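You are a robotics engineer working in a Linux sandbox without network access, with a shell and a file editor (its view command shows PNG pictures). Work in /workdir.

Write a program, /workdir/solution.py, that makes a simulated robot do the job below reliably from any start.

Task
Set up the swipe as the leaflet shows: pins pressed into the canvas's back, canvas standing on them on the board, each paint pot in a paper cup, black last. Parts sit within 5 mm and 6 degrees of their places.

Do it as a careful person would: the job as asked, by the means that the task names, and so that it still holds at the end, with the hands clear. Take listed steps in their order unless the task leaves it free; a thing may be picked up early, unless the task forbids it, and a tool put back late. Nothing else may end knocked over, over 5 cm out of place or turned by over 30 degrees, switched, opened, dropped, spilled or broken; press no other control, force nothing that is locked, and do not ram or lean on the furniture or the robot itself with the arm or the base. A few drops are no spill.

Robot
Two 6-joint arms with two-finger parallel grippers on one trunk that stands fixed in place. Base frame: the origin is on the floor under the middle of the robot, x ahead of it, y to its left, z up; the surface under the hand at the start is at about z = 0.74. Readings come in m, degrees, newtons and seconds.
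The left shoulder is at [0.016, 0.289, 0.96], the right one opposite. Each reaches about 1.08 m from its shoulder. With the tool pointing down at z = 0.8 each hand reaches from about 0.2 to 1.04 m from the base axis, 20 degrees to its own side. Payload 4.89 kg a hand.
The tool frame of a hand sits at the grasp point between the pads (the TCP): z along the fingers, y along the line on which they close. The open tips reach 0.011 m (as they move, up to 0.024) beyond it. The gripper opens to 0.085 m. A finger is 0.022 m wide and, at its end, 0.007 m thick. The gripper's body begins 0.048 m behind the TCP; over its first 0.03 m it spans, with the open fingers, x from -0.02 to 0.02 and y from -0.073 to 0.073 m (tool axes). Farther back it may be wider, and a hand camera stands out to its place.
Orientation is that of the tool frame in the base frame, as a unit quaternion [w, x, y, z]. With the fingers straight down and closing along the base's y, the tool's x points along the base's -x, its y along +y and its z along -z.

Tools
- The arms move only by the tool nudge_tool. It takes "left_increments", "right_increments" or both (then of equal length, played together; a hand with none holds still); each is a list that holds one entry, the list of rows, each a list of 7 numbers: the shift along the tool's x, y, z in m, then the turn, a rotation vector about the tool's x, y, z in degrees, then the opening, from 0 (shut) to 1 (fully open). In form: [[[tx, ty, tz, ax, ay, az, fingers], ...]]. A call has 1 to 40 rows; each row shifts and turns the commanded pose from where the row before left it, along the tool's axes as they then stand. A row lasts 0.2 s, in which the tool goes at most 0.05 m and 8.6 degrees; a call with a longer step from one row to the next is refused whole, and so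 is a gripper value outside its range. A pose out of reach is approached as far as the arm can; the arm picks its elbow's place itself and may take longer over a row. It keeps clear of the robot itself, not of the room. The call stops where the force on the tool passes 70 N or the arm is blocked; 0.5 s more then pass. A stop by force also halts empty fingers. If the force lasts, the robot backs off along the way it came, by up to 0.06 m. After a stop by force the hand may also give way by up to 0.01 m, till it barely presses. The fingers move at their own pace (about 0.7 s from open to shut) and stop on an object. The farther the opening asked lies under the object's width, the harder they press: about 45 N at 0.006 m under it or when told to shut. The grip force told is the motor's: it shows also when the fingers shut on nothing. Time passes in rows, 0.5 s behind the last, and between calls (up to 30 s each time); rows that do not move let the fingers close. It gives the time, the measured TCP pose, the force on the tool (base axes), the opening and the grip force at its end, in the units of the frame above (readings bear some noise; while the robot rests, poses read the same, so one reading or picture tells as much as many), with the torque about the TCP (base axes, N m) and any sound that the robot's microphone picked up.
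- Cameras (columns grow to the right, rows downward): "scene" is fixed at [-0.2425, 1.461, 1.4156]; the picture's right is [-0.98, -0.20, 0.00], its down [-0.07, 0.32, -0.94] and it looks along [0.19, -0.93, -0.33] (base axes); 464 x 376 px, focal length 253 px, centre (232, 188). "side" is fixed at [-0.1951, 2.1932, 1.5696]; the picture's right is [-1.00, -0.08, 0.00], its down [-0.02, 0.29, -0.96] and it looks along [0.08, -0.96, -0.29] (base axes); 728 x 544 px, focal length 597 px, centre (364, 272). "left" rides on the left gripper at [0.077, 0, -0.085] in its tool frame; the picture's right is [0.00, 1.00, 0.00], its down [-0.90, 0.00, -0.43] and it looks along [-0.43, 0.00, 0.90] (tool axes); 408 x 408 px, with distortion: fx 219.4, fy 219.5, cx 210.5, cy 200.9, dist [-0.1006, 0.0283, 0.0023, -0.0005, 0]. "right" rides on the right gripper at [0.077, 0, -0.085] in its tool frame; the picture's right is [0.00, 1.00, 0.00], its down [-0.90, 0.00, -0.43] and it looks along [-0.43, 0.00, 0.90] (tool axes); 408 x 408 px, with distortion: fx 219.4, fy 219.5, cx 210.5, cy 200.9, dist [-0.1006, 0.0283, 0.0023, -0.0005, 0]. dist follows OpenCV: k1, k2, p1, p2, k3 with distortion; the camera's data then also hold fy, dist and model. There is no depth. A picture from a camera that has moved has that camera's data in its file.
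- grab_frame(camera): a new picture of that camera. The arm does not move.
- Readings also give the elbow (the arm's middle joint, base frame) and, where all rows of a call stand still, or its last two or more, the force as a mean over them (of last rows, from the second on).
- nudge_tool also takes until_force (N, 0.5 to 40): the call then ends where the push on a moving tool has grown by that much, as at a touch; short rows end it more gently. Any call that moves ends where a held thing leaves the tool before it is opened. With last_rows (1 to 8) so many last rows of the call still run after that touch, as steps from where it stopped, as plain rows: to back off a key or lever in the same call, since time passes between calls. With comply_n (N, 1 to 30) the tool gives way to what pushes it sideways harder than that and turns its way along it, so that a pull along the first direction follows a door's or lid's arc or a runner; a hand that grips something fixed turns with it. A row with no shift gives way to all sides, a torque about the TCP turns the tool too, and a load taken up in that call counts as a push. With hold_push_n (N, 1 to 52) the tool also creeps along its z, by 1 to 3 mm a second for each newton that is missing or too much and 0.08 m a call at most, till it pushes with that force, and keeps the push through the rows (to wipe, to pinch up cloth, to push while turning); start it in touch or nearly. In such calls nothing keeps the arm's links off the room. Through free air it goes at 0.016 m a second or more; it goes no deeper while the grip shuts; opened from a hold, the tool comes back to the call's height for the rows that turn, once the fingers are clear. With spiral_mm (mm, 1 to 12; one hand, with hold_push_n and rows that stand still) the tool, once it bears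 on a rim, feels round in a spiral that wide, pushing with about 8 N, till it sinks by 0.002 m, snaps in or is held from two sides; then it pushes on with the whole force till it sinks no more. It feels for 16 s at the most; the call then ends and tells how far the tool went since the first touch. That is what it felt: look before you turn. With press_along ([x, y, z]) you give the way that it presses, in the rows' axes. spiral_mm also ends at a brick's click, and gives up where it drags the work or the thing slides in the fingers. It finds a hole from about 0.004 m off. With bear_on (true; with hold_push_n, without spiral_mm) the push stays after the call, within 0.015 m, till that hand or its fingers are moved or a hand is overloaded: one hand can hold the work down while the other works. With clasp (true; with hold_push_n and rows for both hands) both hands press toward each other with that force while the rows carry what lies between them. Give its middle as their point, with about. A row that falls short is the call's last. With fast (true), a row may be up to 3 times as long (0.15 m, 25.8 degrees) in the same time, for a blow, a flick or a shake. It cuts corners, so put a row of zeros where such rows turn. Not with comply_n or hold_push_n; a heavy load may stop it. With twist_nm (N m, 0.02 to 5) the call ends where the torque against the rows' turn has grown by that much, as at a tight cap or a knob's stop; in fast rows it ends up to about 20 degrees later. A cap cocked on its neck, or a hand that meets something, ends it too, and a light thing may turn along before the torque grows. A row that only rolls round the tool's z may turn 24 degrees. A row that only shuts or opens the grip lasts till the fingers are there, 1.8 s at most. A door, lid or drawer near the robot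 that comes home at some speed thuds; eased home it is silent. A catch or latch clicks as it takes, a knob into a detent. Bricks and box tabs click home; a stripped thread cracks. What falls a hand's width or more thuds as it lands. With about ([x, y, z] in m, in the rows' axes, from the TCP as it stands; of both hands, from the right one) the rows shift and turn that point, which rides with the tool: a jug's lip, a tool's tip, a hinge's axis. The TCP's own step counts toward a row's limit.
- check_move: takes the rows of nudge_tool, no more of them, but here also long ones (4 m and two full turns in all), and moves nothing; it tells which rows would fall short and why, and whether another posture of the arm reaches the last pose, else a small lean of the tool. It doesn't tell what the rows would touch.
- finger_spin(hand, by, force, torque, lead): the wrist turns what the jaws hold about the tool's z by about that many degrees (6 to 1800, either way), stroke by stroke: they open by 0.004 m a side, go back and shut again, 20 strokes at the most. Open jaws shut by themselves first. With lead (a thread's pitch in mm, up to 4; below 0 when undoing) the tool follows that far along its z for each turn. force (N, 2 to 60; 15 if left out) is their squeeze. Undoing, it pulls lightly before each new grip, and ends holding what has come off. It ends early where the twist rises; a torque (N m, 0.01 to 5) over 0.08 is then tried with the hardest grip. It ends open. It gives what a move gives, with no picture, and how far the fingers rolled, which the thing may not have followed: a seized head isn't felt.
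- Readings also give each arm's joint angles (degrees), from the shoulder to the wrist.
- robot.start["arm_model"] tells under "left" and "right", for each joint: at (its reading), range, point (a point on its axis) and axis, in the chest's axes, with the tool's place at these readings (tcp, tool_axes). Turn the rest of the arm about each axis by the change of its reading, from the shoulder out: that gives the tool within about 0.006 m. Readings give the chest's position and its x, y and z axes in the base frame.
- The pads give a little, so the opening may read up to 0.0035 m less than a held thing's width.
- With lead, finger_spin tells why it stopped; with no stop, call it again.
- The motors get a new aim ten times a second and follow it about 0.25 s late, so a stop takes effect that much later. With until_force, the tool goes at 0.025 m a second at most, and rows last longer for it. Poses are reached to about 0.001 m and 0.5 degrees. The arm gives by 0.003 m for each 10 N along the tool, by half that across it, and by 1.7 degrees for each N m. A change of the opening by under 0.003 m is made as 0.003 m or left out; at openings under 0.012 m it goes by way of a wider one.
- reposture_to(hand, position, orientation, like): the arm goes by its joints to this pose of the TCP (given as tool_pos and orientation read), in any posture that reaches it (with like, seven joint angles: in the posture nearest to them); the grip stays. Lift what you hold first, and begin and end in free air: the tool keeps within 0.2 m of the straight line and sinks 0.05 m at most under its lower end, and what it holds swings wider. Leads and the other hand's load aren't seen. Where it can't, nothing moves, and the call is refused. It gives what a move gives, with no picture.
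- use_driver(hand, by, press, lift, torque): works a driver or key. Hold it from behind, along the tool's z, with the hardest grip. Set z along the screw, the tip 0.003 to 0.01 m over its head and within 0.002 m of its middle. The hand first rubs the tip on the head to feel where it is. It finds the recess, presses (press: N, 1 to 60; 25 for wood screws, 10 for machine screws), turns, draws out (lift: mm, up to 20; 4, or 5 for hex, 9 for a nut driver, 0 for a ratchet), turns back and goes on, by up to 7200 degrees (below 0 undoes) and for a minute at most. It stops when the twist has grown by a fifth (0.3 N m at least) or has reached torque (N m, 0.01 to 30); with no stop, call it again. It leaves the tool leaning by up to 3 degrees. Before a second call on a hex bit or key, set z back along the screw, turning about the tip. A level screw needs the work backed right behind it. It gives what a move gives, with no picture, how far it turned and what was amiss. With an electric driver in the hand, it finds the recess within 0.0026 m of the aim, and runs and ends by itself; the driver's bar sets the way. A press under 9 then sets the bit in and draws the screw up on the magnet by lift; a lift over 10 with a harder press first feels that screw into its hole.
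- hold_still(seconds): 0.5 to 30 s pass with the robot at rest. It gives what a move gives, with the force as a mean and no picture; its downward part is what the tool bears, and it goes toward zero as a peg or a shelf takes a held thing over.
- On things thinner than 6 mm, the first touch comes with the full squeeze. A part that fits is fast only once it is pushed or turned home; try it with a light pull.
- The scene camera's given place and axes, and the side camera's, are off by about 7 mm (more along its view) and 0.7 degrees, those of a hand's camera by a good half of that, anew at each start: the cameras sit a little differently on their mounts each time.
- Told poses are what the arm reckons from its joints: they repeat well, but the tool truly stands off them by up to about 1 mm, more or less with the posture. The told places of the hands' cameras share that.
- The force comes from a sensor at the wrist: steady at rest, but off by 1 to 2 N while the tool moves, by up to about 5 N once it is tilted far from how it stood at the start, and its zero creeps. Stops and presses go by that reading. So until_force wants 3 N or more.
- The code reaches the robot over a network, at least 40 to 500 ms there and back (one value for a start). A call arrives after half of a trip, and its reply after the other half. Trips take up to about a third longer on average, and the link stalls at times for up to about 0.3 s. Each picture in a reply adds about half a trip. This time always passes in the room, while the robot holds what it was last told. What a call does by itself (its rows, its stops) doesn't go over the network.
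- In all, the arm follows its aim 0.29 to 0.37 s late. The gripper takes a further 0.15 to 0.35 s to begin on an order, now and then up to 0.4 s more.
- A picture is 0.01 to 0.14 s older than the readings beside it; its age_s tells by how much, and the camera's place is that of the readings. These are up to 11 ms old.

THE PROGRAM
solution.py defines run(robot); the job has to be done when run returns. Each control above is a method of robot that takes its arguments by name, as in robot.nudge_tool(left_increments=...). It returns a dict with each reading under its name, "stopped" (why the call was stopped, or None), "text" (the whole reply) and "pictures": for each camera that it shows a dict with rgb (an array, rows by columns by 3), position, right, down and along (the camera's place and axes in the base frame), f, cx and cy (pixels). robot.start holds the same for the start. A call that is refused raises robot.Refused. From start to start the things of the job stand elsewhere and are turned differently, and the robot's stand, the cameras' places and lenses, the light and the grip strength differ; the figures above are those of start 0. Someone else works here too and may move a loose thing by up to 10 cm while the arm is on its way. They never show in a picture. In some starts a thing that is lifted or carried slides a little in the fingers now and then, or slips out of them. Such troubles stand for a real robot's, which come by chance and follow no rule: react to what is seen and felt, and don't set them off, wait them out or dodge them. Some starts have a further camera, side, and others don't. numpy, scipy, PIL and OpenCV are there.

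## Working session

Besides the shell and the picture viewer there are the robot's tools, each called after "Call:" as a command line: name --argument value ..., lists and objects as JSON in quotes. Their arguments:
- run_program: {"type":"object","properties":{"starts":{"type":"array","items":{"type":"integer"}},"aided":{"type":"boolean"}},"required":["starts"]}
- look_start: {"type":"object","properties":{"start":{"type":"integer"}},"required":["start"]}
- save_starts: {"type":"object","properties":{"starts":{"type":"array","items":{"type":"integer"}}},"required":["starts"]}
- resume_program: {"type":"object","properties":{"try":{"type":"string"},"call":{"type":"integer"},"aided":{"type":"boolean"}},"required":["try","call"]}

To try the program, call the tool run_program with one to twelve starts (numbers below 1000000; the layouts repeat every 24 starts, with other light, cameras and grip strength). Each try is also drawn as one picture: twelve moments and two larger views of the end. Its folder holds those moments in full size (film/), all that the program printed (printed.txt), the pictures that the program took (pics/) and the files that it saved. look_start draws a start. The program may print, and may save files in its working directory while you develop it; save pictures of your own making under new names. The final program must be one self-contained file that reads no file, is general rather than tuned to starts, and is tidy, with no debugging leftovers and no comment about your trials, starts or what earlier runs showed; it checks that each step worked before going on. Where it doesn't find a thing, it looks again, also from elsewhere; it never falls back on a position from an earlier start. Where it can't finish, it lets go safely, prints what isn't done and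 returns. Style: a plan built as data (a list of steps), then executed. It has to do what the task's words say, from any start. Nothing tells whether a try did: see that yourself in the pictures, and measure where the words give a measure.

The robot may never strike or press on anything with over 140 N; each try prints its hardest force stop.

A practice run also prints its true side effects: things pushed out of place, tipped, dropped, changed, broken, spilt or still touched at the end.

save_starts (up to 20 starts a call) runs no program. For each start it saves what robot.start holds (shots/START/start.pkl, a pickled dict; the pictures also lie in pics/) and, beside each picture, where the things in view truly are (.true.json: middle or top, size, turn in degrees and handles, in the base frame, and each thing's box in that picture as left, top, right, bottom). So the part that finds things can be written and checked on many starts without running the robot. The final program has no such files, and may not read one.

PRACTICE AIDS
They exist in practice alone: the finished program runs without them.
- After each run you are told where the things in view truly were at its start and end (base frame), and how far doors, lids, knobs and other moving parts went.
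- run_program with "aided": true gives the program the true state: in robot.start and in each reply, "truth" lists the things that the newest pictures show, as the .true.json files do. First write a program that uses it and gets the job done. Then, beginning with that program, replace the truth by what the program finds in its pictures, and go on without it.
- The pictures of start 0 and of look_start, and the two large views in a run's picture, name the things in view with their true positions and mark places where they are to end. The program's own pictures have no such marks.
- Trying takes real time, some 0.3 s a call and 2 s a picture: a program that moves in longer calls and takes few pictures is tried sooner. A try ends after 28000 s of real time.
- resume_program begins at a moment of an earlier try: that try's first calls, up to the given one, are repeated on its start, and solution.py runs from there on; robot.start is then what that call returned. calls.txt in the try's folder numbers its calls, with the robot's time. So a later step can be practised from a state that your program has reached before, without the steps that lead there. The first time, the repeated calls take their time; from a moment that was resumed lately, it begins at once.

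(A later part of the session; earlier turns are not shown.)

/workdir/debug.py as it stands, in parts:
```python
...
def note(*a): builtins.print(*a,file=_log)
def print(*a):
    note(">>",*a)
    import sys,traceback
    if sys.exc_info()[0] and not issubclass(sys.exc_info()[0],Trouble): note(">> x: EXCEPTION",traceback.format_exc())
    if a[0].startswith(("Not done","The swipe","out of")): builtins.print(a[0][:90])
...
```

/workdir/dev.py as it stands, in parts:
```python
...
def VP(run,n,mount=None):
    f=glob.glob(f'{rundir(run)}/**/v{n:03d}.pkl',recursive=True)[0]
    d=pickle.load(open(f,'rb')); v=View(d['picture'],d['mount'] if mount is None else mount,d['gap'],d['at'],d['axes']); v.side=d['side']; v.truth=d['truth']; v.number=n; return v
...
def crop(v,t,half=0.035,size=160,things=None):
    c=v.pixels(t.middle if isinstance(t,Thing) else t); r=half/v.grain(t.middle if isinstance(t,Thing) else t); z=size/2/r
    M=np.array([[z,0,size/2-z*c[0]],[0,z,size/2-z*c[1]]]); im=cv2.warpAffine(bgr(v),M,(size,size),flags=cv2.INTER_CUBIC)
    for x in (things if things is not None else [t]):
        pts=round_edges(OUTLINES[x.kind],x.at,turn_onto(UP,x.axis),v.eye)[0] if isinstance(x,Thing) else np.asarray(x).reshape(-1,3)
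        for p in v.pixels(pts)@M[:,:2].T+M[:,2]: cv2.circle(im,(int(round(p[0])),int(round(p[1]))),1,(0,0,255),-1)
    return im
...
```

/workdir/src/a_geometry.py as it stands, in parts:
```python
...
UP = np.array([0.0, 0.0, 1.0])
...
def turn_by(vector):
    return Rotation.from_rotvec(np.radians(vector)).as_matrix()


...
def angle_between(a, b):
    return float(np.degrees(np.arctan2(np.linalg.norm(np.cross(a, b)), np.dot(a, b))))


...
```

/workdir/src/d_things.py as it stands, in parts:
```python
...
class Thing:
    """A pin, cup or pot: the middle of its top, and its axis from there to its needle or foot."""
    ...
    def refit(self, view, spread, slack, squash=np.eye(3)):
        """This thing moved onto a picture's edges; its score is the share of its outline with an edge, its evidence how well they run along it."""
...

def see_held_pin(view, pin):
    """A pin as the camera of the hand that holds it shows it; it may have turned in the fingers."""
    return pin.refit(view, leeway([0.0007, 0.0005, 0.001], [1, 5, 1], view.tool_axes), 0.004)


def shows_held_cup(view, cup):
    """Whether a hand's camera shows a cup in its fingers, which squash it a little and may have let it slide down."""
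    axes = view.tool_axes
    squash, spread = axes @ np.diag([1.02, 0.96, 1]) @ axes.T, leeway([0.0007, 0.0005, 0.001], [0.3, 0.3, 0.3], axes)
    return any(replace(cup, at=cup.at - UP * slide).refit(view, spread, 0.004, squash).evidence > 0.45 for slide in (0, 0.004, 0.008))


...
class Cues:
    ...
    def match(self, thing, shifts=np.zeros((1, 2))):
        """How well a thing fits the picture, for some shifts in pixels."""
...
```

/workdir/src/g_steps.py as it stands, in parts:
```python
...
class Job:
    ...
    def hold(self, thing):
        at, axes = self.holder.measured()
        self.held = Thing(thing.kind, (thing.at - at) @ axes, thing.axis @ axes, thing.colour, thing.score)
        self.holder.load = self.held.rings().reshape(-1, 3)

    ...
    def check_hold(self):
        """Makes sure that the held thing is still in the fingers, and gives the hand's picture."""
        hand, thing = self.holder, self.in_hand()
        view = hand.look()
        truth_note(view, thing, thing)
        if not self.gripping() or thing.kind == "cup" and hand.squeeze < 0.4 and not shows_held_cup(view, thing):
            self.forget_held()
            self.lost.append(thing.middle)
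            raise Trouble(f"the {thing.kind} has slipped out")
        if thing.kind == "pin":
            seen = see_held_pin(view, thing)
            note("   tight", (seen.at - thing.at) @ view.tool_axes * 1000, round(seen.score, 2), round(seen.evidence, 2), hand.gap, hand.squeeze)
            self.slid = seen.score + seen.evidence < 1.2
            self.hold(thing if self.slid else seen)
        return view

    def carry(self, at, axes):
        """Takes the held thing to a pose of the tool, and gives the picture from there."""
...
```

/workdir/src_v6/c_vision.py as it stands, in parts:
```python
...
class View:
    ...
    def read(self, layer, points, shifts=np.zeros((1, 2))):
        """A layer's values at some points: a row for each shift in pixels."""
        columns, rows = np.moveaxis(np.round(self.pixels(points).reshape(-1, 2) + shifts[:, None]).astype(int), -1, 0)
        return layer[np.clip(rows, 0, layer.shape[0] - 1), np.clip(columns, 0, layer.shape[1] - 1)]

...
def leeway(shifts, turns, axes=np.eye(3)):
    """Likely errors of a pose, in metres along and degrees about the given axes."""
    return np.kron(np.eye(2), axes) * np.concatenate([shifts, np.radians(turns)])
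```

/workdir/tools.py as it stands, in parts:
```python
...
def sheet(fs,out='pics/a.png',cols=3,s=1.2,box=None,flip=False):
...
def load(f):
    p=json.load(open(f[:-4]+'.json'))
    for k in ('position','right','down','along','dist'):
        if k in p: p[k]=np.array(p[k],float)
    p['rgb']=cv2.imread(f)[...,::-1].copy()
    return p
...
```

```bash
cd /workdir && cat > t14.py <<'EOF'
exec(open('dev.py').read())
ims=[]
for n in (14,15,21,27):
    v=VP('043_start88',n)
    c=v.tool_at+v.tool_axes@np.array([0.012,0,0.022])
    ims.append(crop(v,c,0.04,400,things=[]))
sheet(ims,cols=4,s=1)
EOF
python t14.py; cat pinheld.py | head -60; ls -la pinheld.pkl held2.pkl; cat held2.py | head -60
```

```text
from dev import *
import re
def cases():
    out=[]
    for f in sorted(glob.glob('runs/0*/log.txt')):
        if int(f[5:8])<17: continue
        L=open(f).read().split('\n'); run=f.split('/')[1]
        for i,l in enumerate(L):
            m=re.match(r'\s+TRUTH pin prior-true \[(.*?)\] tilt (\d+) (\d+)',l)
            if m and int(m[2])<8:
                n=int(next(re.search(r'v(\d+)',x)[1] for x in L[i::-1] if 'look v' in x))
                v=VP(run,n); d=np.array(m[1].split(),float)/1000
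                t=min((t for t in v.truth if 'push pin' in t['name']),key=lambda t:np.linalg.norm(t['centre']-v.tool_at))
                c=np.array(t['centre']); 
                nxt=next((x for x in L[i:i+9] if 'pressed ' in x and 'STEP' not in x and '>>' not in x),'')
                out.append((run,n,c+v.tool_axes@d+UP*0.022,c,t['tilt'],nxt.split()[1] if nxt else '',v.gap))
    return out
if __name__=='__main__':
    cs=cases(); pickle.dump(cs,open('pinheld.pkl','wb')); print(len(cs),Counter((c[4],c[5]) for c in cs))
-rw-r--r-- 1 agent agent 27995 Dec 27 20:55 held2.pkl
-rw-r--r-- 1 agent agent 19761 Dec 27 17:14 pinheld.pkl
from dev import *
import re,sys
cv2.setNumThreads(1)
def cases():
    out=[]
    for f in sorted(glob.glob('runs/03[6-9]*/log.txt')+glob.glob('runs/04*/log.txt')):
        run=f.split('/')[1]; look=None; first=False
        for l in open(f):
            if 'look v' in l: look=int(l.split()[1][1:])
            if l.startswith('   hover'): first=True
            m=re.match(r'   TRUTH (cup|pot) prior-true \[(.*?)\] tilt (\d+) (\S+) (\S+)',l)
            if m and m[4]!='None':
                off=np.array(m[2].split(),float)/1000; kind=m[1]; H={'cup':0.0275,'pot':0.038}[kind]
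                was,first=first,False
                if not was or np.linalg.norm(off)>0.02 or int(m[3])>3 or int(m[4])>7: continue
                v=VP(run,look); ts=[t for t in v.truth if kind in t['name']]
                t=min(ts,key=lambda t:np.linalg.norm(t['centre']-v.tool_at)); c=np.array(t['centre'])
                out.append((run,look,kind,c+v.tool_axes@off+UP*H,c,int(m[4])))
    return out
if not os.path.exists('held2.pkl') or 'new' in sys.argv: pickle.dump(cases(),open('held2.pkl','wb'))
CS=pickle.load(open('held2.pkl','rb')); VS_=[VP(c[0],c[1]) for c in CS]
def test(name,f,verbose=False):
    for kind in('cup','pot'):
        E=[]
        for (run,look,k,at,c,tilt),v in zip(CS,VS_):
            if k!=kind: continue
            s=f(v,Thing(k,at,-UP)); e=(s.middle-c)*1000; E.append([np.hypot(*e[:2]),e[2],s.score,s.evidence,angle_between(s.axis,-UP)-tilt])
            if verbose and (E[-1][0]>2.2 or abs(e[2])>5): print('   ',run,look,np.round((at+UP*-OUTLINES[k][-1,0]/2-c)*1000,1),np.round(e,1),round(s.score,2),round(s.evidence,2),tilt,round(angle_between(v.pose()[1][:,2],-UP)))
        E=np.array(E); print(name,kind,len(E),'horiz',np.percentile(E[:,0],[50,90,97,100]).round(1),'vert',np.percentile(E[:,1],[0,5,50,95,100]).round(1),'score',np.percentile(E[:,2],[0,5,50]).round(2),'evid',np.percentile(E[:,3],[0,5,50]).round(2))
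if __name__=='__main__':
    test('prior',lambda v,t:t); test('now',see_held,True)
```

View /workdir/pics/a.png

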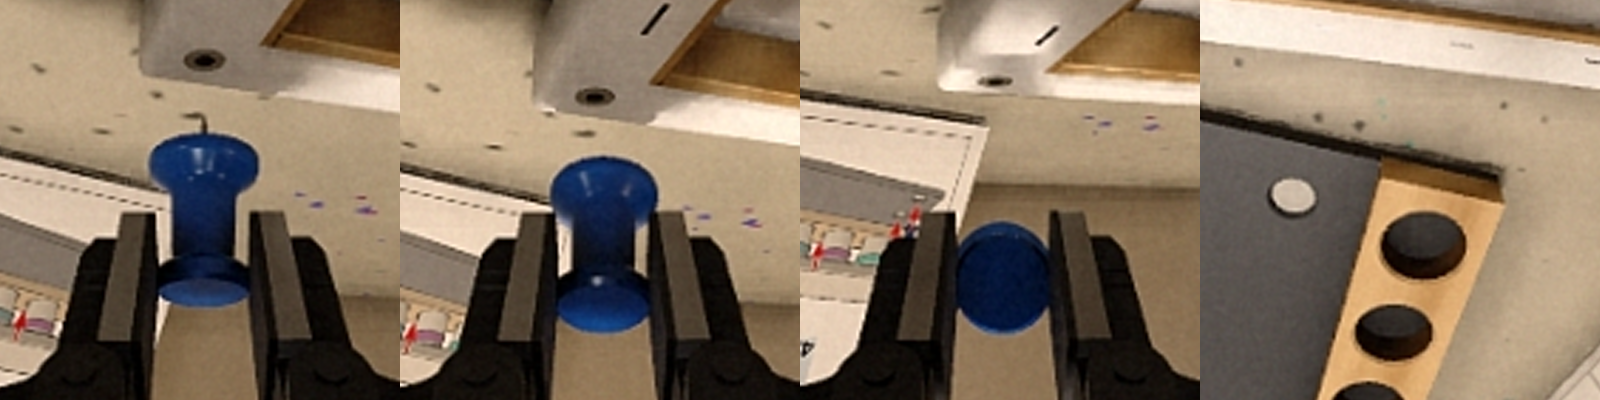

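```bash
cd /workdir && cat > t14.py <<'EOF'
exec(open('dev.py').read())
ims=[]
for n in (13,14,20,26):
    v=VP('043_start88',n)
    c=v.tool_at+v.tool_axes@np.array([0.012,0,0.022])
    t=min((t for t in v.truth if 'push pin' in t['name']),key=lambda t:np.linalg.norm(t['centre']-v.tool_at))
    print(n,(np.array(t['centre'])-v.tool_at)@v.tool_axes*1000,t['tilt'],-UP@v.tool_axes)
    ims.append(crop(v,c,0.04,400,things=[np.array(t['centre'])]))
sheet(ims,cols=4,s=1)
EOF
python t14.py
```

```text
13 [ 3.5986  0.287  36.2286] 15 [ 0.709  -0.0025  0.7052]
14 [ 4.264   0.0002 35.5826] 8 [ 0.6226 -0.0039  0.7826]
20 [ 1.6943  0.2561 38.0595] 19 [ 0.699  -0.0008  0.7151]
26 [ 6.8043  0.4286 31.3565] 1 [0.7105 0.0034 0.7036]
```

View /workdir/pics/a.png

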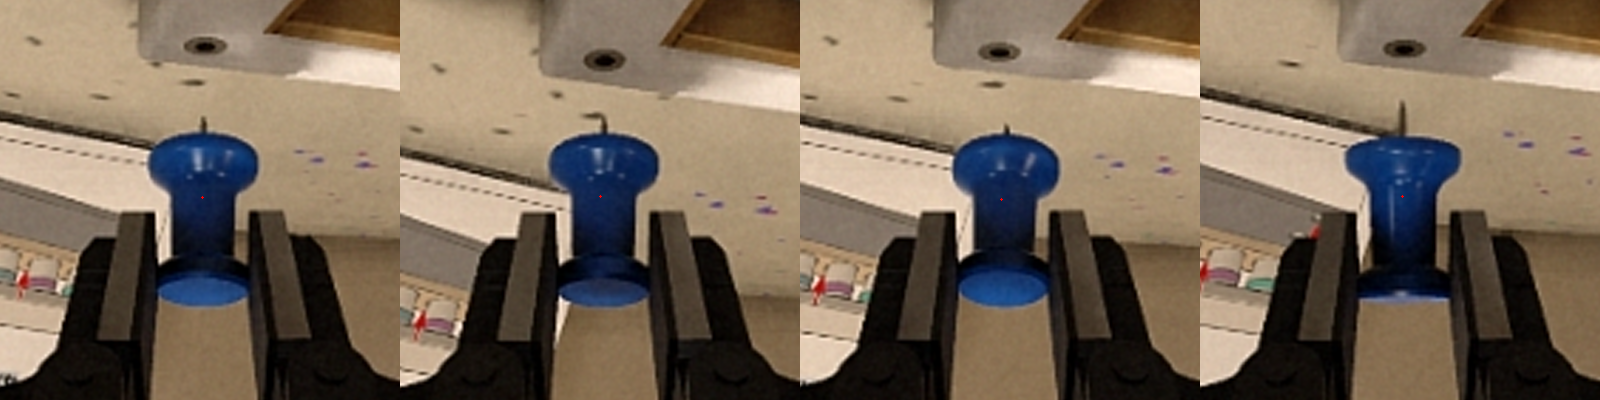

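```bash
cd /workdir && cat > pin3.py <<'EOF'
from dev import *
import re,sys
cv2.setNumThreads(1)
def cases():
    out=[]
    for f in sorted(glob.glob('runs/0*/log.txt')):
        if int(f[5:8])<25: continue
        run=f.split('/')[1]; look=None; first=False
        for l in open(f):
            if 'look v' in l: look=int(l.split()[1][1:])
            if l.startswith('   hover'): first=True
            m=re.match(r'\s+TRUTH pin prior-true \[(.*?)\] tilt (\d+) (\d+)',l)
            if m:
                was,first=first,False
                d=np.array(m[1].split(),float)/1000
                if not was or int(m[2])>0 or np.linalg.norm(d)>0.03: continue
                try: v=VP(run,look)
                except Exception: continue
                t=min((t for t in v.truth if 'push pin' in t['name']),key=lambda t:np.linalg.norm(t['centre']-v.tool_at))
                c=np.array(t['centre'])
                out.append((run,look,c+v.tool_axes@d+UP*0.022,c,int(m[3]),d))
    return out
if not os.path.exists('pin3.pkl') or 'new' in sys.argv: pickle.dump(cases(),open('pin3.pkl','wb'))
CS=pickle.load(open('pin3.pkl','rb')); VS_=[VP(c[0],c[1]) for c in CS]
def test(name,f,verbose=True):
    E=[]
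    for (run,look,at,c,tilt,d),v in zip(CS,VS_):
        s=f(v,Thing('pin',at,-UP)); e=(s.at+s.axis*0.022-c)*1000; a=angle_between(s.axis,-UP)
        E.append([np.hypot(*e[:2]),e[2],s.score,s.evidence,a-tilt,tilt,np.linalg.norm(d)*1000])
        if verbose and (tilt>3 or E[-1][0]>1.8 or E[-1][-1]>2.5 or a>3.5): print('   ',run,look,'off',np.round(d*1000,1),'tilt',tilt,'seen',round(a),'err',np.round(e@v.tool_axes,1),round(s.score,2),round(s.evidence,2))
    E=np.array(E); n=E[(E[:,5]<=3)&(E[:,6]<2.5)]
    print(name,len(E),len(n),'horiz',np.percentile(n[:,0],[50,90,97,100]).round(1),'ang',np.percentile(n[:,4],[0,50,90,100]).round(1),'sum',np.percentile(n[:,2]+n[:,3],[0,2,5,50]).round(2))
if __name__=='__main__':
    test('now',see_held_pin)
EOF
python pin3.py new
```

```text
    025_start20 14 off [-0.9 -0.2 -0.2] tilt 4 seen 1 err [0.  0.1 0.1] 0.62 0.79
    025_start21 18 off [ 1.1 -1.  -1.4] tilt 0 seen 0 err [ 1.3 -0.9 -1.1] 0.87 0.93
    025_start28 21 off [ 1.  -1.  -0.5] tilt 2 seen 3 err [ 1.7 -0.8 -1.1] 0.67 0.7
    025_start29 21 off [-0.7  1.  -0.4] tilt 4 seen 1 err [ 0.1  1.  -0.1] 0.51 0.73
    026_start39 14 off [ 2.3 -0.9 -1.8] tilt 6 seen 5 err [ 1.1 -0.3 -0.9] 0.67 0.79
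    026_start39 20 off [ 1.3  0.6 -0.8] tilt 5 seen 4 err [0.4 0.5 0.1] 0.79 0.87
    026_start39 26 off [ 0.2 -1.1 -1.2] tilt 4 seen 3 err [-0.1 -0.5 -0.3] 0.84 0.89
    026_start43 39 off [ 0.8  0.6 -1.3] tilt 6 seen 3 err [ 0.1  0.2 -0.2] 0.62 0.8
    026_start46 19 off [-2.1 -0.4  0.9] tilt 3 seen 1 err [-1.8 -0.5  1.3] 0.7 0.86
    026_start46 29 off [-1.1  0.3  0.9] tilt 1 seen 1 err [-2.   0.4  0.8] 0.9 0.91
    026_start46 46 off [ 0.6  0.3 -1.2] tilt 5 seen 3 err [ 0.1  0.1 -0.2] 0.92 0.91
    027_start47 54 off [-1.2  0.1  8.8] tilt 2 seen 10 err [-5.2 -0.  10. ] 0.32 0.72
    038_start49 25 off [ 5.  -0.4 -9.2] tilt 21 seen 2 err [ 5.8  0.2 -9. ] 0.5 0.58
    038_start49 38 off [-2.   0.7 -1.3] tilt 1 seen 4 err [-0.1  0.8 -1.5] 0.69 0.77
    038_start71 14 off [-1.4  1.3  0.7] tilt 4 seen 4 err [0.1 0.1 0.6] 0.95 0.92
    040_start55 31 off [ 2.5  0.3 -3.8] tilt 11 seen 1 err [ 2.1  0.1 -3.5] 0.61 0.72
    040_start56 17 off [ 1.2 -0.6 -1.4] tilt 4 seen 3 err [ 0.7 -0.2 -0.4] 0.88 0.85
    040_start58 29 off [-0.1 -0.4 -1.5] tilt 4 seen 1 err [-0.1 -0.1 -0.6] 0.93 0.84
    040_start60 14 off [-1.1 -0.2  1.7] tilt 0 seen 0 err [-0.6  0.   1.9] 0.59 0.8
    040_start65 23 off [-1.6 -0.1  0.9] tilt 1 seen 1 err [-1.4 -0.4  1.5] 0.81 0.91
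    042_start72 13 off [ 1.3 -1.3 -1.2] tilt 1 seen 1 err [ 1.1 -0.6 -1.4] 0.91 0.9
    042_start73 18 off [ 0.8  0.3 -0.9] tilt 4 seen 3 err [ 0.2  0.2 -0. ] 0.88 0.92
    042_start75 25 off [ 0.7  0.1 -1.2] tilt 4 seen 2 err [ 0.8  0.2 -0.1] 0.96 0.9
    043_start88 13 off [ 5.1  0.  -5.1] tilt 15 seen 6 err [ 3.1 -0.1 -4. ] 0.7 0.73
    043_start88 20 off [ 6.4 -0.3 -7.7] tilt 19 seen 3 err [ 5.7 -0.4 -7.1] 0.69 0.55
    043_start88 33 off [ 16.7  -1.4 -11.1] tilt 45 seen 0 err [ 16.4  -1.1 -11.4] 0.41 0.01
    043_start90 21 off [ 1.2 -0.6 -1.6] tilt 1 seen 0 err [ 1.1 -0.6 -1.4] 0.96 0.91
    043_start91 14 off [ 0.5  1.3 -0.7] tilt 0 seen 1 err [ 0.3  1.8 -0.8] 0.69 0.81
    043_start93 13 off [ 0.5  0.9 -1.5] tilt 1 seen 1 err [ 1.4  0.8 -1.3] 0.92 0.88
now 300 282 horiz [0.7 1.4 1.8 2.3] ang [-2.6 -0.1  1.2  3.5] sum [1.22 1.39 1.44 1.67]
```

```bash
cd /workdir && cat > pin4.py <<'EOF'
from pin3 import *
def fits(view,pin,angles):
    return [replace(pin,axis=turn_by(view.tool_axes[:,1]*a)@pin.axis).refit(view,leeway([0.0007,0.0005,0.001],[1,5,1],view.tool_axes),0.004) for a in angles]
A=(-45,-36,-27,-18,-9,0,9,18)
for (run,look,at,c,tilt,d),v in zip(CS,VS_):
    F=fits(v,Thing('pin',at,-UP),A); S=np.array([f.score+f.evidence for f in F]); b=S.argmax()
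    if tilt>4 or abs(angle_between(F[b].axis,-UP)-tilt)>3:
        e=(F[b].at+F[b].axis*0.022-c)*1000
        print(run,look,tilt,S.round(2),[round(angle_between(f.axis,-UP)) for f in F],np.round(e@v.tool_axes,1))
EOF
python pin4.py
```

```text
025_start17 32 1 [-0.18  0.4   1.21  1.57  1.85  1.81  1.81  1.24] [50, 34, 16, 10, 5, 2, 1, 14] [-1.2  0.   2.2]
025_start18 35 1 [-0.12  0.55  0.91  1.56  1.81  1.81  1.74  1.11] [47, 32, 19, 9, 4, 1, 1, 16] [-0.7  0.2  0.6]
025_start20 21 1 [0.2  0.48 1.12 1.56 1.89 1.82 1.8  1.16] [44, 33, 18, 10, 4, 1, 1, 14] [-0.8  0.6  1.6]
025_start21 14 0 [-0.15  0.61  0.84  1.44  1.8   1.78  1.73  1.39] [51, 33, 20, 11, 4, 0, 2, 10] [0.4 0.3 0.5]
025_start21 32 0 [0.29 0.5  1.15 1.5  1.81 1.69 1.44 1.23] [49, 33, 17, 10, 5, 2, 4, 14] [-0.4  0.4  0.8]
025_start28 17 1 [0.17 0.57 0.79 1.16 1.51 1.48 1.42 0.91] [52, 36, 22, 14, 7, 1, 3, 19] [-0.4 -0.   0.5]
025_start28 34 1 [0.06 0.41 0.57 1.37 1.76 1.64 1.49 0.64] [49, 35, 28, 12, 5, 2, 3, 19] [-0.4  0.2  0.9]
025_start29 13 0 [0.03 0.41 0.74 1.49 1.65 1.6  1.32 0.98] [47, 30, 27, 9, 6, 2, 5, 16] [-1.2  0.   1.6]
025_start30 16 0 [0.2  0.34 0.21 0.77 1.4  1.36 1.35 0.85] [45, 34, 29, 21, 6, 1, 3, 15] [-1.8 -0.2  1.9]
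026_start32 31 2 [-0.01  0.02  0.36  1.36  1.61  1.57  1.37  0.63] [46, 35, 26, 10, 5, 1, 6, 18] [-1.3  0.3  1.6]
026_start33 22 1 [0.19 0.48 0.37 1.47 1.68 1.66 1.54 0.87] [45, 44, 28, 8, 4, 1, 3, 17] [-1.2 -0.4  1.8]
026_start34 18 0 [0.1  0.21 0.37 1.23 1.64 1.59 1.63 1.06] [47, 38, 27, 12, 4, 1, 3, 19] [-0.6  1.3  1. ]
026_start34 29 0 [-0.05  0.6   0.82  1.42  1.84  1.79  1.76  1.  ] [47, 33, 19, 10, 4, 0, 2, 14] [-1.3  0.2  0.9]
026_start35 25 2 [0.19 0.59 1.04 1.57 1.79 1.74 1.68 1.14] [48, 33, 17, 10, 6, 1, 1, 15] [-1.   0.1  1.7]
026_start37 14 1 [0.11 0.67 0.9  1.38 1.78 1.77 1.65 1.2 ] [48, 34, 21, 12, 5, 1, 1, 15] [-0.7  1.3  1.6]
026_start39 14 6 [0.07 0.3  1.5  1.56 1.65 1.46 1.07 0.95] [47, 38, 16, 13, 8, 5, 11, 15] [ 0.  -0.2  0.6]
026_start39 20 5 [0.07 0.72 1.29 1.59 1.72 1.66 1.38 1.03] [48, 36, 18, 13, 8, 4, 1, 25] [-0.5  0.4  1.1]
026_start43 39 6 [0.1  0.6  0.69 1.31 1.29 1.42 1.03 0.7 ] [45, 33, 25, 10, 7, 3, 5, 18] [ 0.1  0.2 -0.2]
026_start46 46 5 [0.2  0.55 1.69 1.86 1.91 1.83 1.52 1.31] [46, 36, 14, 10, 7, 3, 7, 13] [-1.1  0.2  1.3]
026_start46 52 1 [0.35 0.65 1.14 1.72 1.87 1.85 1.76 1.24] [46, 33, 18, 9, 5, 1, 2, 13] [-2.   0.1  2.2]
027_start3 14 0 [0.02 0.78 0.88 1.21 1.42 1.4  1.19 0.85] [52, 32, 19, 12, 8, 3, 4, 19] [-1.9  0.2  1.7]
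027_start3 19 2 [-0.02  0.17  0.3   1.7   1.79  1.77  1.72  1.04] [48, 31, 28, 9, 5, 1, 2, 14] [-1.3  1.4  2.3]
027_start3 30 1 [0.26 0.56 0.97 1.34 1.58 1.56 1.47 1.14] [46, 38, 26, 9, 4, 2, 6, 15] [-0.6  0.3  0.3]
027_start39 14 2 [0.08 0.4  0.96 1.17 1.63 1.57 1.47 0.88] [45, 36, 18, 13, 6, 3, 1, 15] [-1.8  0.   2. ]
027_start39 28 1 [0.32 0.56 0.51 1.03 1.34 1.38 1.49 0.99] [47, 39, 26, 11, 5, 0, 5, 15] [ 1.2  0.2 -1.1]
027_start47 54 2 [0.44 0.35 0.24 0.98 1.14 1.04 0.7  0.61] [43, 41, 31, 13, 11, 10, 9, 14] [-4.9 -0.4 10.3]
038_start49 25 21 [0.34 0.36 0.13 1.11 1.14 1.08 0.81 0.67] [42, 40, 33, 15, 10, 2, 7, 13] [ 2.   0.1 -6.7]
038_start49 38 1 [0.4  0.16 0.44 1.78 1.62 1.46 1.31 1.3 ] [43, 41, 24, 5, 2, 4, 5, 9] [-1.8  0.5  2.1]
038_start50 33 1 [0.16 0.22 1.1  1.47 1.71 1.66 1.38 0.94] [48, 44, 17, 11, 7, 3, 2, 17] [-1.5 -0.2  2.1]
038_start52 13 1 [-0.39 -0.01  0.72  1.57  1.74  1.69  1.61  0.95] [49, 34, 20, 11, 5, 1, 2, 15] [-0.8  0.4  1.3]
038_start63 21 1 [0.24 0.27 0.88 1.35 1.72 1.67 1.61 0.71] [50, 34, 19, 10, 4, 1, 3, 17] [ 0.  -0.2  0.4]
038_start67 21 1 [-0.08  0.67  0.81  1.13  1.7   1.68  1.6   1.02] [48, 34, 21, 14, 6, 1, 3, 23] [-0.8 -1.5  0.9]
038_start67 28 1 [-0.05  0.34  0.9   1.07  1.64  1.63  1.61  0.92] [48, 33, 21, 14, 4, 1, 2, 14] [-0.1 -0.2  0.5]
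038_start70 21 0 [-0.    0.2   0.81  1.33  1.74  1.74  1.65  0.95] [47, 39, 20, 12, 5, 1, 3, 18] [-0.9 -0.7  1.8]
038_start95 20 1 [-0.08  0.21  0.73  1.62  1.85  1.83  1.77  1.09] [47, 33, 18, 9, 4, 1, 2, 14] [-0.4 -0.3  1.4]
038_start95 34 1 [0.14 0.39 0.63 1.86 1.86 1.84 1.84 1.2 ] [47, 33, 25, 8, 4, 1, 2, 14] [-0.2 -0.   0.9]
040_start54 27 1 [0.41 0.67 0.57 0.84 1.51 1.51 1.43 0.71] [48, 38, 20, 14, 4, 1, 4, 17] [-0.4  0.7  1.2]
040_start55 31 11 [0.35 0.87 1.24 1.44 1.45 1.33 1.17 0.77] [47, 34, 18, 14, 11, 1, 3, 19] [-0.5  0.5 -1. ]
040_start56 24 1 [-0.11  0.31  0.52  1.67  1.77  1.61  1.53  1.08] [48, 32, 28, 9, 5, 1, 2, 14] [-0.6  0.2  1.8]
040_start56 38 2 [0.18 0.54 0.44 1.62 1.84 1.76 1.61 1.08] [44, 34, 28, 10, 6, 2, 2, 17] [-1.   0.6  0.9]
040_start57 18 1 [-0.21  0.01  1.02  1.56  1.92  1.86  1.82  1.05] [48, 34, 20, 12, 6, 2, 1, 17] [-0.2  0.2  1.6]
040_start57 26 1 [0.22 0.19 1.26 1.43 1.8  1.65 1.64 1.07] [45, 41, 17, 11, 7, 1, 4, 17] [-2.  -0.1  0.6]
040_start58 14 0 [-0.08  0.58  0.56  1.53  1.87  1.79  1.74  1.15] [47, 32, 29, 9, 4, 0, 3, 13] [-0.6  0.3  0.9]
040_start58 22 1 [0.05 0.26 0.76 1.46 1.75 1.73 1.74 0.72] [49, 34, 21, 10, 5, 1, 2, 19] [-1.3  0.2  0.8]
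040_start58 29 4 [0.31 0.83 0.8  1.84 1.83 1.77 1.51 1.03] [44, 32, 27, 8, 5, 1, 3, 14] [-1.7 -0.1  1.8]
040_start59 18 0 [-0.05  0.05  1.25  1.62  1.92  1.83  1.86  1.29] [48, 34, 14, 9, 3, 0, 2, 14] [-0.2 -0.4  0.4]
040_start59 25 1 [-0.08  0.81  0.81  1.3   1.79  1.63  1.59  0.97] [48, 34, 29, 12, 5, 1, 2, 17] [-1.3  0.4  1.3]
040_start60 20 1 [0.2  0.41 0.64 1.49 1.74 1.65 1.66 1.11] [49, 32, 27, 9, 4, 1, 2, 12] [-1.1 -0.9  1.9]
040_start61 25 1 [0.33 0.63 0.68 1.06 1.47 1.44 1.4  0.87] [45, 32, 24, 14, 5, 1, 7, 20] [-1.5 -0.4  1.2]
040_start62 27 2 [ 0.05 -0.17 -0.01  1.36  1.51  1.5   1.14  0.47] [45, 35, 28, 9, 5, 1, 6, 18] [-0.7 -0.   1.1]
040_start64 18 1 [-0.23  0.16  0.97  1.74  1.89  1.88  1.8   1.23] [49, 34, 18, 9, 4, 1, 1, 14] [-1.1 -0.2  1.4]
040_start65 30 1 [0.41 0.57 0.5  1.26 1.45 1.54 1.58 0.92] [45, 37, 29, 10, 4, 0, 7, 19] [ 2.1 -0.2 -1.7]
040_start66 28 0 [-0.27 -0.19  0.01  1.25  1.52  1.48  1.39  0.67] [45, 40, 27, 11, 7, 0, 5, 18] [-1.  -0.4  2.2]
040_start66 35 1 [0.22 0.37 0.99 1.49 1.81 1.79 1.71 1.15] [45, 40, 16, 9, 4, 1, 3, 14] [-1.6 -0.4  1.9]
042_start72 31 2 [0.27 0.18 0.77 1.38 1.75 1.73 1.61 1.19] [45, 33, 21, 12, 6, 1, 3, 15] [ 0.2 -0.4  0.7]
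042_start73 25 1 [0.31 0.51 0.68 1.34 1.66 1.61 1.64 0.89] [46, 41, 29, 9, 5, 1, 3, 18] [-0.2 -1.   1.1]
042_start75 25 4 [-0.11  0.5   0.57  1.92  1.91  1.86  1.74  1.25] [49, 32, 26, 7, 4, 2, 1, 11] [-0.6  0.2  1.9]
042_start75 36 0 [0.21 0.48 0.96 1.56 1.84 1.79 1.74 1.18] [48, 33, 20, 9, 4, 2, 2, 25] [-0.7  0.1  1.8]
042_start79 13 1 [-0.09 -0.1   0.64  1.7   1.87  1.76  1.56  1.01] [47, 44, 26, 8, 4, 1, 3, 14] [-1.3 -0.   1. ]
042_start80 38 1 [-0.04  0.31  0.81  1.4   1.74  1.69  1.46  1.1 ] [49, 32, 20, 10, 5, 1, 4, 16] [-0.5 -0.6  0.6]
042_start81 21 1 [0.47 0.35 0.56 1.36 1.62 1.56 1.55 0.71] [46, 39, 28, 9, 5, 1, 3, 20] [-0.5  0.3  1.1]
042_start82 45 1 [0.08 0.62 0.69 1.33 1.75 1.75 1.66 0.98] [49, 36, 25, 12, 4, 1, 3, 19] [-0.3  0.2  0.8]
042_start82 58 1 [0.1  1.24 1.17 1.42 1.64 1.48 1.47 1.07] [45, 24, 20, 15, 8, 1, 6, 18] [-1.3  0.1  1.1]
043_start84 21 1 [0.1  0.53 1.16 1.41 1.72 1.67 1.61 1.04] [46, 35, 14, 10, 5, 1, 3, 24] [-0.7 -0.3  2.1]
043_start86 28 1 [0.1  0.83 0.68 1.03 1.15 1.23 1.25 0.71] [45, 32, 28, 9, 5, 2, 8, 18] [ 2.2 -0.2 -2.2]
043_start87 13 1 [0.1  0.4  1.02 0.92 1.48 1.48 1.24 1.09] [51, 35, 19, 15, 6, 2, 5, 19] [-1.5  0.7  1.3]
043_start88 13 15 [0.49 0.43 1.64 1.68 1.53 1.43 0.97 0.96] [47, 36, 18, 15, 11, 6, 12, 20] [ 0.9  0.  -1.1]
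043_start88 20 19 [0.19 0.24 1.57 1.4  1.37 1.24 0.89 0.84] [45, 36, 19, 15, 9, 3, 9, 15] [ 1.4  0.4 -1.8]
043_start88 26 1 [0.28 0.33 0.5  1.24 1.54 1.44 1.4  1.09] [47, 35, 24, 12, 7, 1, 7, 24] [-0.6 -0.1  1.2]
043_start88 33 45 [0.6  0.8  1.02 0.82 0.88 0.42 0.57 1.22] [42, 35, 23, 20, 13, 0, 10, 23] [ 21.4  -1.1 -18.6]
043_start89 24 1 [-0.24  0.25  0.72  1.52  1.79  1.75  1.54  1.18] [48, 34, 20, 10, 5, 2, 4, 22] [-1.   0.2  0.8]
043_start89 43 1 [0.27 0.19 1.06 1.32 1.77 1.71 1.54 0.99] [47, 36, 22, 15, 6, 2, 5, 22] [-1.   0.9  1.1]
043_start91 28 1 [0.78 0.59 0.77 1.26 1.51 1.5  1.46 0.65] [47, 39, 31, 12, 7, 1, 3, 18] [-1.9 -1.1  2.2]
043_start91 35 3 [0.1  0.5  1.58 1.85 1.83 1.83 1.73 1.28] [47, 32, 14, 9, 5, 3, 1, 14] [-1.5  1.   1.9]
043_start92 18 1 [0.06 0.14 0.67 1.42 1.78 1.44 1.33 0.77] [48, 35, 18, 10, 6, 2, 4, 20] [-0.9  0.6  0.6]
043_start92 32 0 [0.33 0.62 0.84 1.35 1.68 1.64 1.46 0.93] [46, 34, 21, 10, 4, 1, 3, 22] [-0.7 -0.   0.6]
043_start94 14 0 [-0.07  0.31  0.88  1.42  1.73  1.71  1.66  1.13] [47, 34, 22, 10, 5, 1, 2, 24] [-1.9  0.1  2.1]
043_start94 21 1 [0.18 0.51 0.8  1.14 1.58 1.55 1.54 1.  ] [49, 34, 22, 14, 4, 0, 2, 21] [-1.5  0.9  2.3]
043_start94 46 0 [0.   0.53 0.98 1.46 1.72 1.7  1.48 1.07] [49, 35, 19, 10, 5, 2, 4, 15] [-1.6 -0.5  2.5]
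```

```bash
cd /workdir && cp -r src src_v7 && python - <<'EOF'
import re
p='src/d_things.py'; s=open(p).read()
old=s[s.index('def see_held_pin'):s.index('def shows_held_cup')]
new='''def see_held_pin(view, pin):
    """A pin as the camera of the hand that holds it shows it, and whether it has slid or swung by more than a little."""
    spread = leeway([0.0007, 0.0005, 0.001], [1, 5, 1], view.tool_axes)
    near, *swung = [replace(pin, axis=turn_by(view.tool_axes[:, 1] * turn) @ pin.axis).refit(view, spread, 0.004) for turn in (0, -20, 20)]
    best = max([near] + [fit for fit in swung if angle_between(fit.axis, pin.axis) > 11], key=lambda fit: fit.score + fit.evidence)
    return (best, best is not near) if best.score + best.evidence > 1.2 else (pin, True)


'''
open(p,'w').write(s.replace(old,new))
p='src/g_steps.py'; s=open(p).read()
old=s[s.index('            seen = see_held_pin(view, thing)'):s.index('        return view\n\n    def carry')]
new='''            seen, self.slid = see_held_pin(view, thing)
            note("   tight", self.slid, (seen.at - thing.at) @ view.tool_axes * 1000, round(angle_between(seen.axis, thing.axis)), round(seen.score, 2), round(seen.evidence, 2), hand.gap, hand.squeeze)
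            self.hold(seen)
'''
open(p,'w').write(s.replace(old,new))
EOF
cat > pin4.py <<'EOF'
from pin3 import *
for (run,look,at,c,tilt,d),v in zip(CS,VS_):
    s,slid=see_held_pin(v,Thing('pin',at,-UP))
    if tilt>5 or slid: print(run,look,tilt,slid,round(angle_between(s.axis,-UP)),round(s.score+s.evidence,2))
EOF
python pin4.py; sh seg.sh 043_start86 92 112 190 | grep -v "look v";  sh seg.sh 043_start94 64 84 190 | grep -v "look v"
```

```text
026_start39 14 6 True 13 1.53
026_start43 39 6 False 3 1.42
027_start47 54 2 True 0 2.0
038_start49 25 21 True 0 2.0
040_start55 31 11 True 15 1.45
043_start88 13 15 True 16 1.68
043_start88 20 19 True 16 1.39
043_start88 33 45 True 0 2.0
 . #92 249.1 l [0.6542 0.2619 0.7979] e[2.1 -2.3 -17.] F[-5. 0.7 3.] g0.0203 35.1 @3 it sank and bears ag the left tool went since the first touch: [0.0013, -0.0012, -0.0101] heard: snap
 pressed True [1.6413 -1.8999 -14.5147] 249.1 @3 it sank and bears again, or is held from two sides
 . #93 250.4 l [0.6541 0.2621 0.797] e[-0.1 0.2 -0.9] F[-4.1 0. 0.7] g0.0316 0.1 
 . #94 252.3 l [0.6537 0.2623 0.837] e[-0.5 0.4 -0.9] F[-4.2 -0.1 -0.4] g0.0316 0.1 
 . #95 261.1 l [0.7844 0.2983 0.9657] e[-0.4 0.9 -0.9] F[-0.8 -0.2 -0.2] g0.0847 0.0 
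 . #96 262.6 l [0.7882 0.2989 0.9692] e[-0.2 0.6 -0.9] F[-0.3 -0.3 -0.3] g0.0847 0.0 
 holes [0.7834 0.3188 2.2647] ['pin', 'empty', 'pin', 'pin'] [(array([0.9082, 0.4572]), 0.74)]
== STEP pin 4 pressed into the canvas #97 real 292 cpu 18
 . #98 267.8 l [0.9203 0.4581 0.8826] e[-0.6 0.8 -0.5] F[-0.5 -0.6 -0.2] g0.0847 0.0 
 plan pin [0.9085 0.4573 0.7493] [-0.9366 0.0076 0.3502] 0.77
 None (5.7, 'left', (0,), 5, array([0.9345, 0.5524, 0.7502]), array([0.4911, -0.8667, 0.0872]))
 . #100 272.2 l [0.9061 0.4581 0.8053] e[-0.4 0.7 -0.9] F[-0.7 -0.4 0.3] g0.038 0.1 
 hover pin [0.4338 -0.3615 0.] 0.14303856243874785 0.66 0.63
 . #102 273.8 l [0.9069 0.4573 0.8065] e[-0.5 1. -0.6] F[-0.8 -0.3 0.] g0.038 0.1 
 . #103 276.7 l [0.9073 0.4565 0.7661] e[-0.1 0.2 -0.7] F[-0.4 -0.4 0.] g0.038 0.0 
 . #104 278.7 l [0.9073 0.4566 0.766] e[-0.1 0.3 -0.8] F[-0.6 -0.5 0.2] g0.0197 34.9 
 . #105 285.4 l [0.9375 0.5479 0.7902] e[-0.3 0.6 -0.6] F[-1.1 -0.6 0.2] g0.0197 35.2 
 TRUTH pin prior-true [0.2 0.1 0.5] tilt 95 94 seen-true [0.2 0.1 0.5] 95
 tight [-0.0517 -0.0722 -0.6704] 1.0 0.96 0.0197 35.2
>> pin 4 pressed into the canvas: there is no room to put the pin down
 TRUTH pin prior-true [0.2 -0. 0.2] tilt 94 94 seen-true [0.2 -0. 0.2] 94
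 tight [0.0114 -0.0523 -0.3497] 1.0 0.96 0.0197 35.2
 . #108 288.3 l [0.9417 0.5395 0.8388] e[-0.3 0.5 -1.2] F[-1.2 -0.3 -0.7] g0.0197 34.8 
 TRUTH pin prior-true [0.8 -0. 0.4] tilt 93 94 seen-true [0.8 -0. 0.4] 93
 tight [0.0489 -0.1495 -0.1061] 0.94 0.96 0.0197 34.8
 . #110 292.5 l [0.941 0.5401 0.7658] e[-1. 1.1 25.8] F[-1.6 -0.4 1.1] g0.0197 34.6 @17 the force on the to
 . #111 293.9 l [0.941 0.5401 0.7658] e[0. 0. 0.] F[-1.3 -0.3 0.2] g0.0313 0.0 
 . #112 295.8 l [0.9415 0.54 0.8058] e[0.5 -0.1 -0.] F[-1.2 0. -0.8] g0.0313 0.1 
 . #64 175.9 l [0.9617 0.2661 0.8151] e[0.2 0.6 -0.2] F[0.7 -0.7 -0.4] g0.02 25.8 
 . #65 177.3 l [0.9626 0.2651 0.8144] e[1.1 0.2 -0.6] F[0.5 -0.4 -0.5] g0.02 25.9 
 . #66 178.6 l [0.9616 0.2653 0.8154] e[1.1 0.1 -0.] F[0.5 -0.4 -0.8] g0.02 25.7 
 . #67 183.7 l [0.9618 0.2647 0.7915] e[1.3 -0.5 -23.9] F[-1.1 -1. 2.3] g0.0196 25.4 @3 it sank and bears ag the left tool went since the first touch: [0.0004, -0.0004, -0.0154] heard: snap
 pressed True [0.14 -0.7158 -20.318] 183.7 @3 it sank and bears again, or is held from two sides
 . #68 185.1 l [0.9618 0.2647 0.7904] e[0. 0. -1.1] F[0.7 -0.4 -0.3] g0.0304 0.1 
 . #69 187.0 l [0.9618 0.2649 0.8302] e[0. 0.2 -1.3] F[0.7 -0.8 -0.5] g0.0304 0.2 
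 . #70 191.9 l [0.8402 0.2144 0.9693] e[1. -0.2 -0.8] F[0.2 0. -0.1] g0.0852 0.0 
 holes [0.8339 0.2349 -5.9695] ['empty', 'empty', 'pin', 'pin'] [(array([0.9868, 0.1482]), 0.68), (array([0.9289, 0.4283]), 0.73)]
== STEP pin 3 pressed into the canvas #71 real 213 cpu 14
 . #72 196.8 l [0.943 0.4238 0.8828] e[0.4 0.6 -0.3] F[-0.4 -0.4 0.] g0.0852 0.0 
 plan pin [0.9292 0.428 0.7493] [-0.8671 -0.3542 0.3502] 0.82
 None (4.7, 'left', (0,), 5, array([0.6537, 0.4449, 0.7502]), array([-0.9222, -0.3767, 0.0872]))
 . #74 201.6 l [0.9278 0.4276 0.8055] e[0.4 0.3 -0.7] F[-0.2 0.1 0.] g0.038 0.1 
 hover pin [-0.4372 0.3171 0.] 0.20725010723807089 0.74 0.64
 . #76 203.1 l [0.9267 0.428 0.8066] e[0.1 0.7 -0.3] F[0.1 0. 0.] g0.038 0.0 
 . #77 206.1 l [0.9273 0.4278 0.7656] e[0.7 0.5 -0.9] F[0.1 -0.3 0.3] g0.038 0.1 
 . #78 208.2 l [0.9272 0.4278 0.7659] e[0.6 0.5 -0.6] F[-0.1 -0.4 0.2] g0.0204 25.9 
>> pin 3 pressed into the canvas: there is no room to put the pin down
 TRUTH pin prior-true [-0. 0.7 1.] tilt 111 109 seen-true [-0. 0.7 1.] 111
 tight [-0.2146 -0.2104 -0.6827] 0.45 0.38 0.0204 25.9
 . #80 211.4 l [0.9408 0.3503 0.8386] e[0.9 0.1 -1.4] F[-0.1 0.4 -0.1] g0.0204 25.8 
 TRUTH pin prior-true [-0.3 0. 0.2] tilt 111 109 seen-true [-0.3 0. 0.2] 111
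 tight [-0.0293 -0.2364 -0.3754] 0.79 0.84 0.0204 25.8
 . #82 215.6 l [0.9404 0.3497 0.766] e[0.5 -0.5 26.] F[-0.6 -0.1 1.1] g0.0204 25.4 @17 the force on the to
 . #83 216.9 l [0.9404 0.3497 0.7661] e[0. 0. 0.1] F[-0.4 0. 0.2] g0.0316 0.1 
 . #84 218.9 l [0.9404 0.3497 0.8058] e[0. 0. -0.2] F[0.2 0.1 -0.4] g0.0316 0.1 
```

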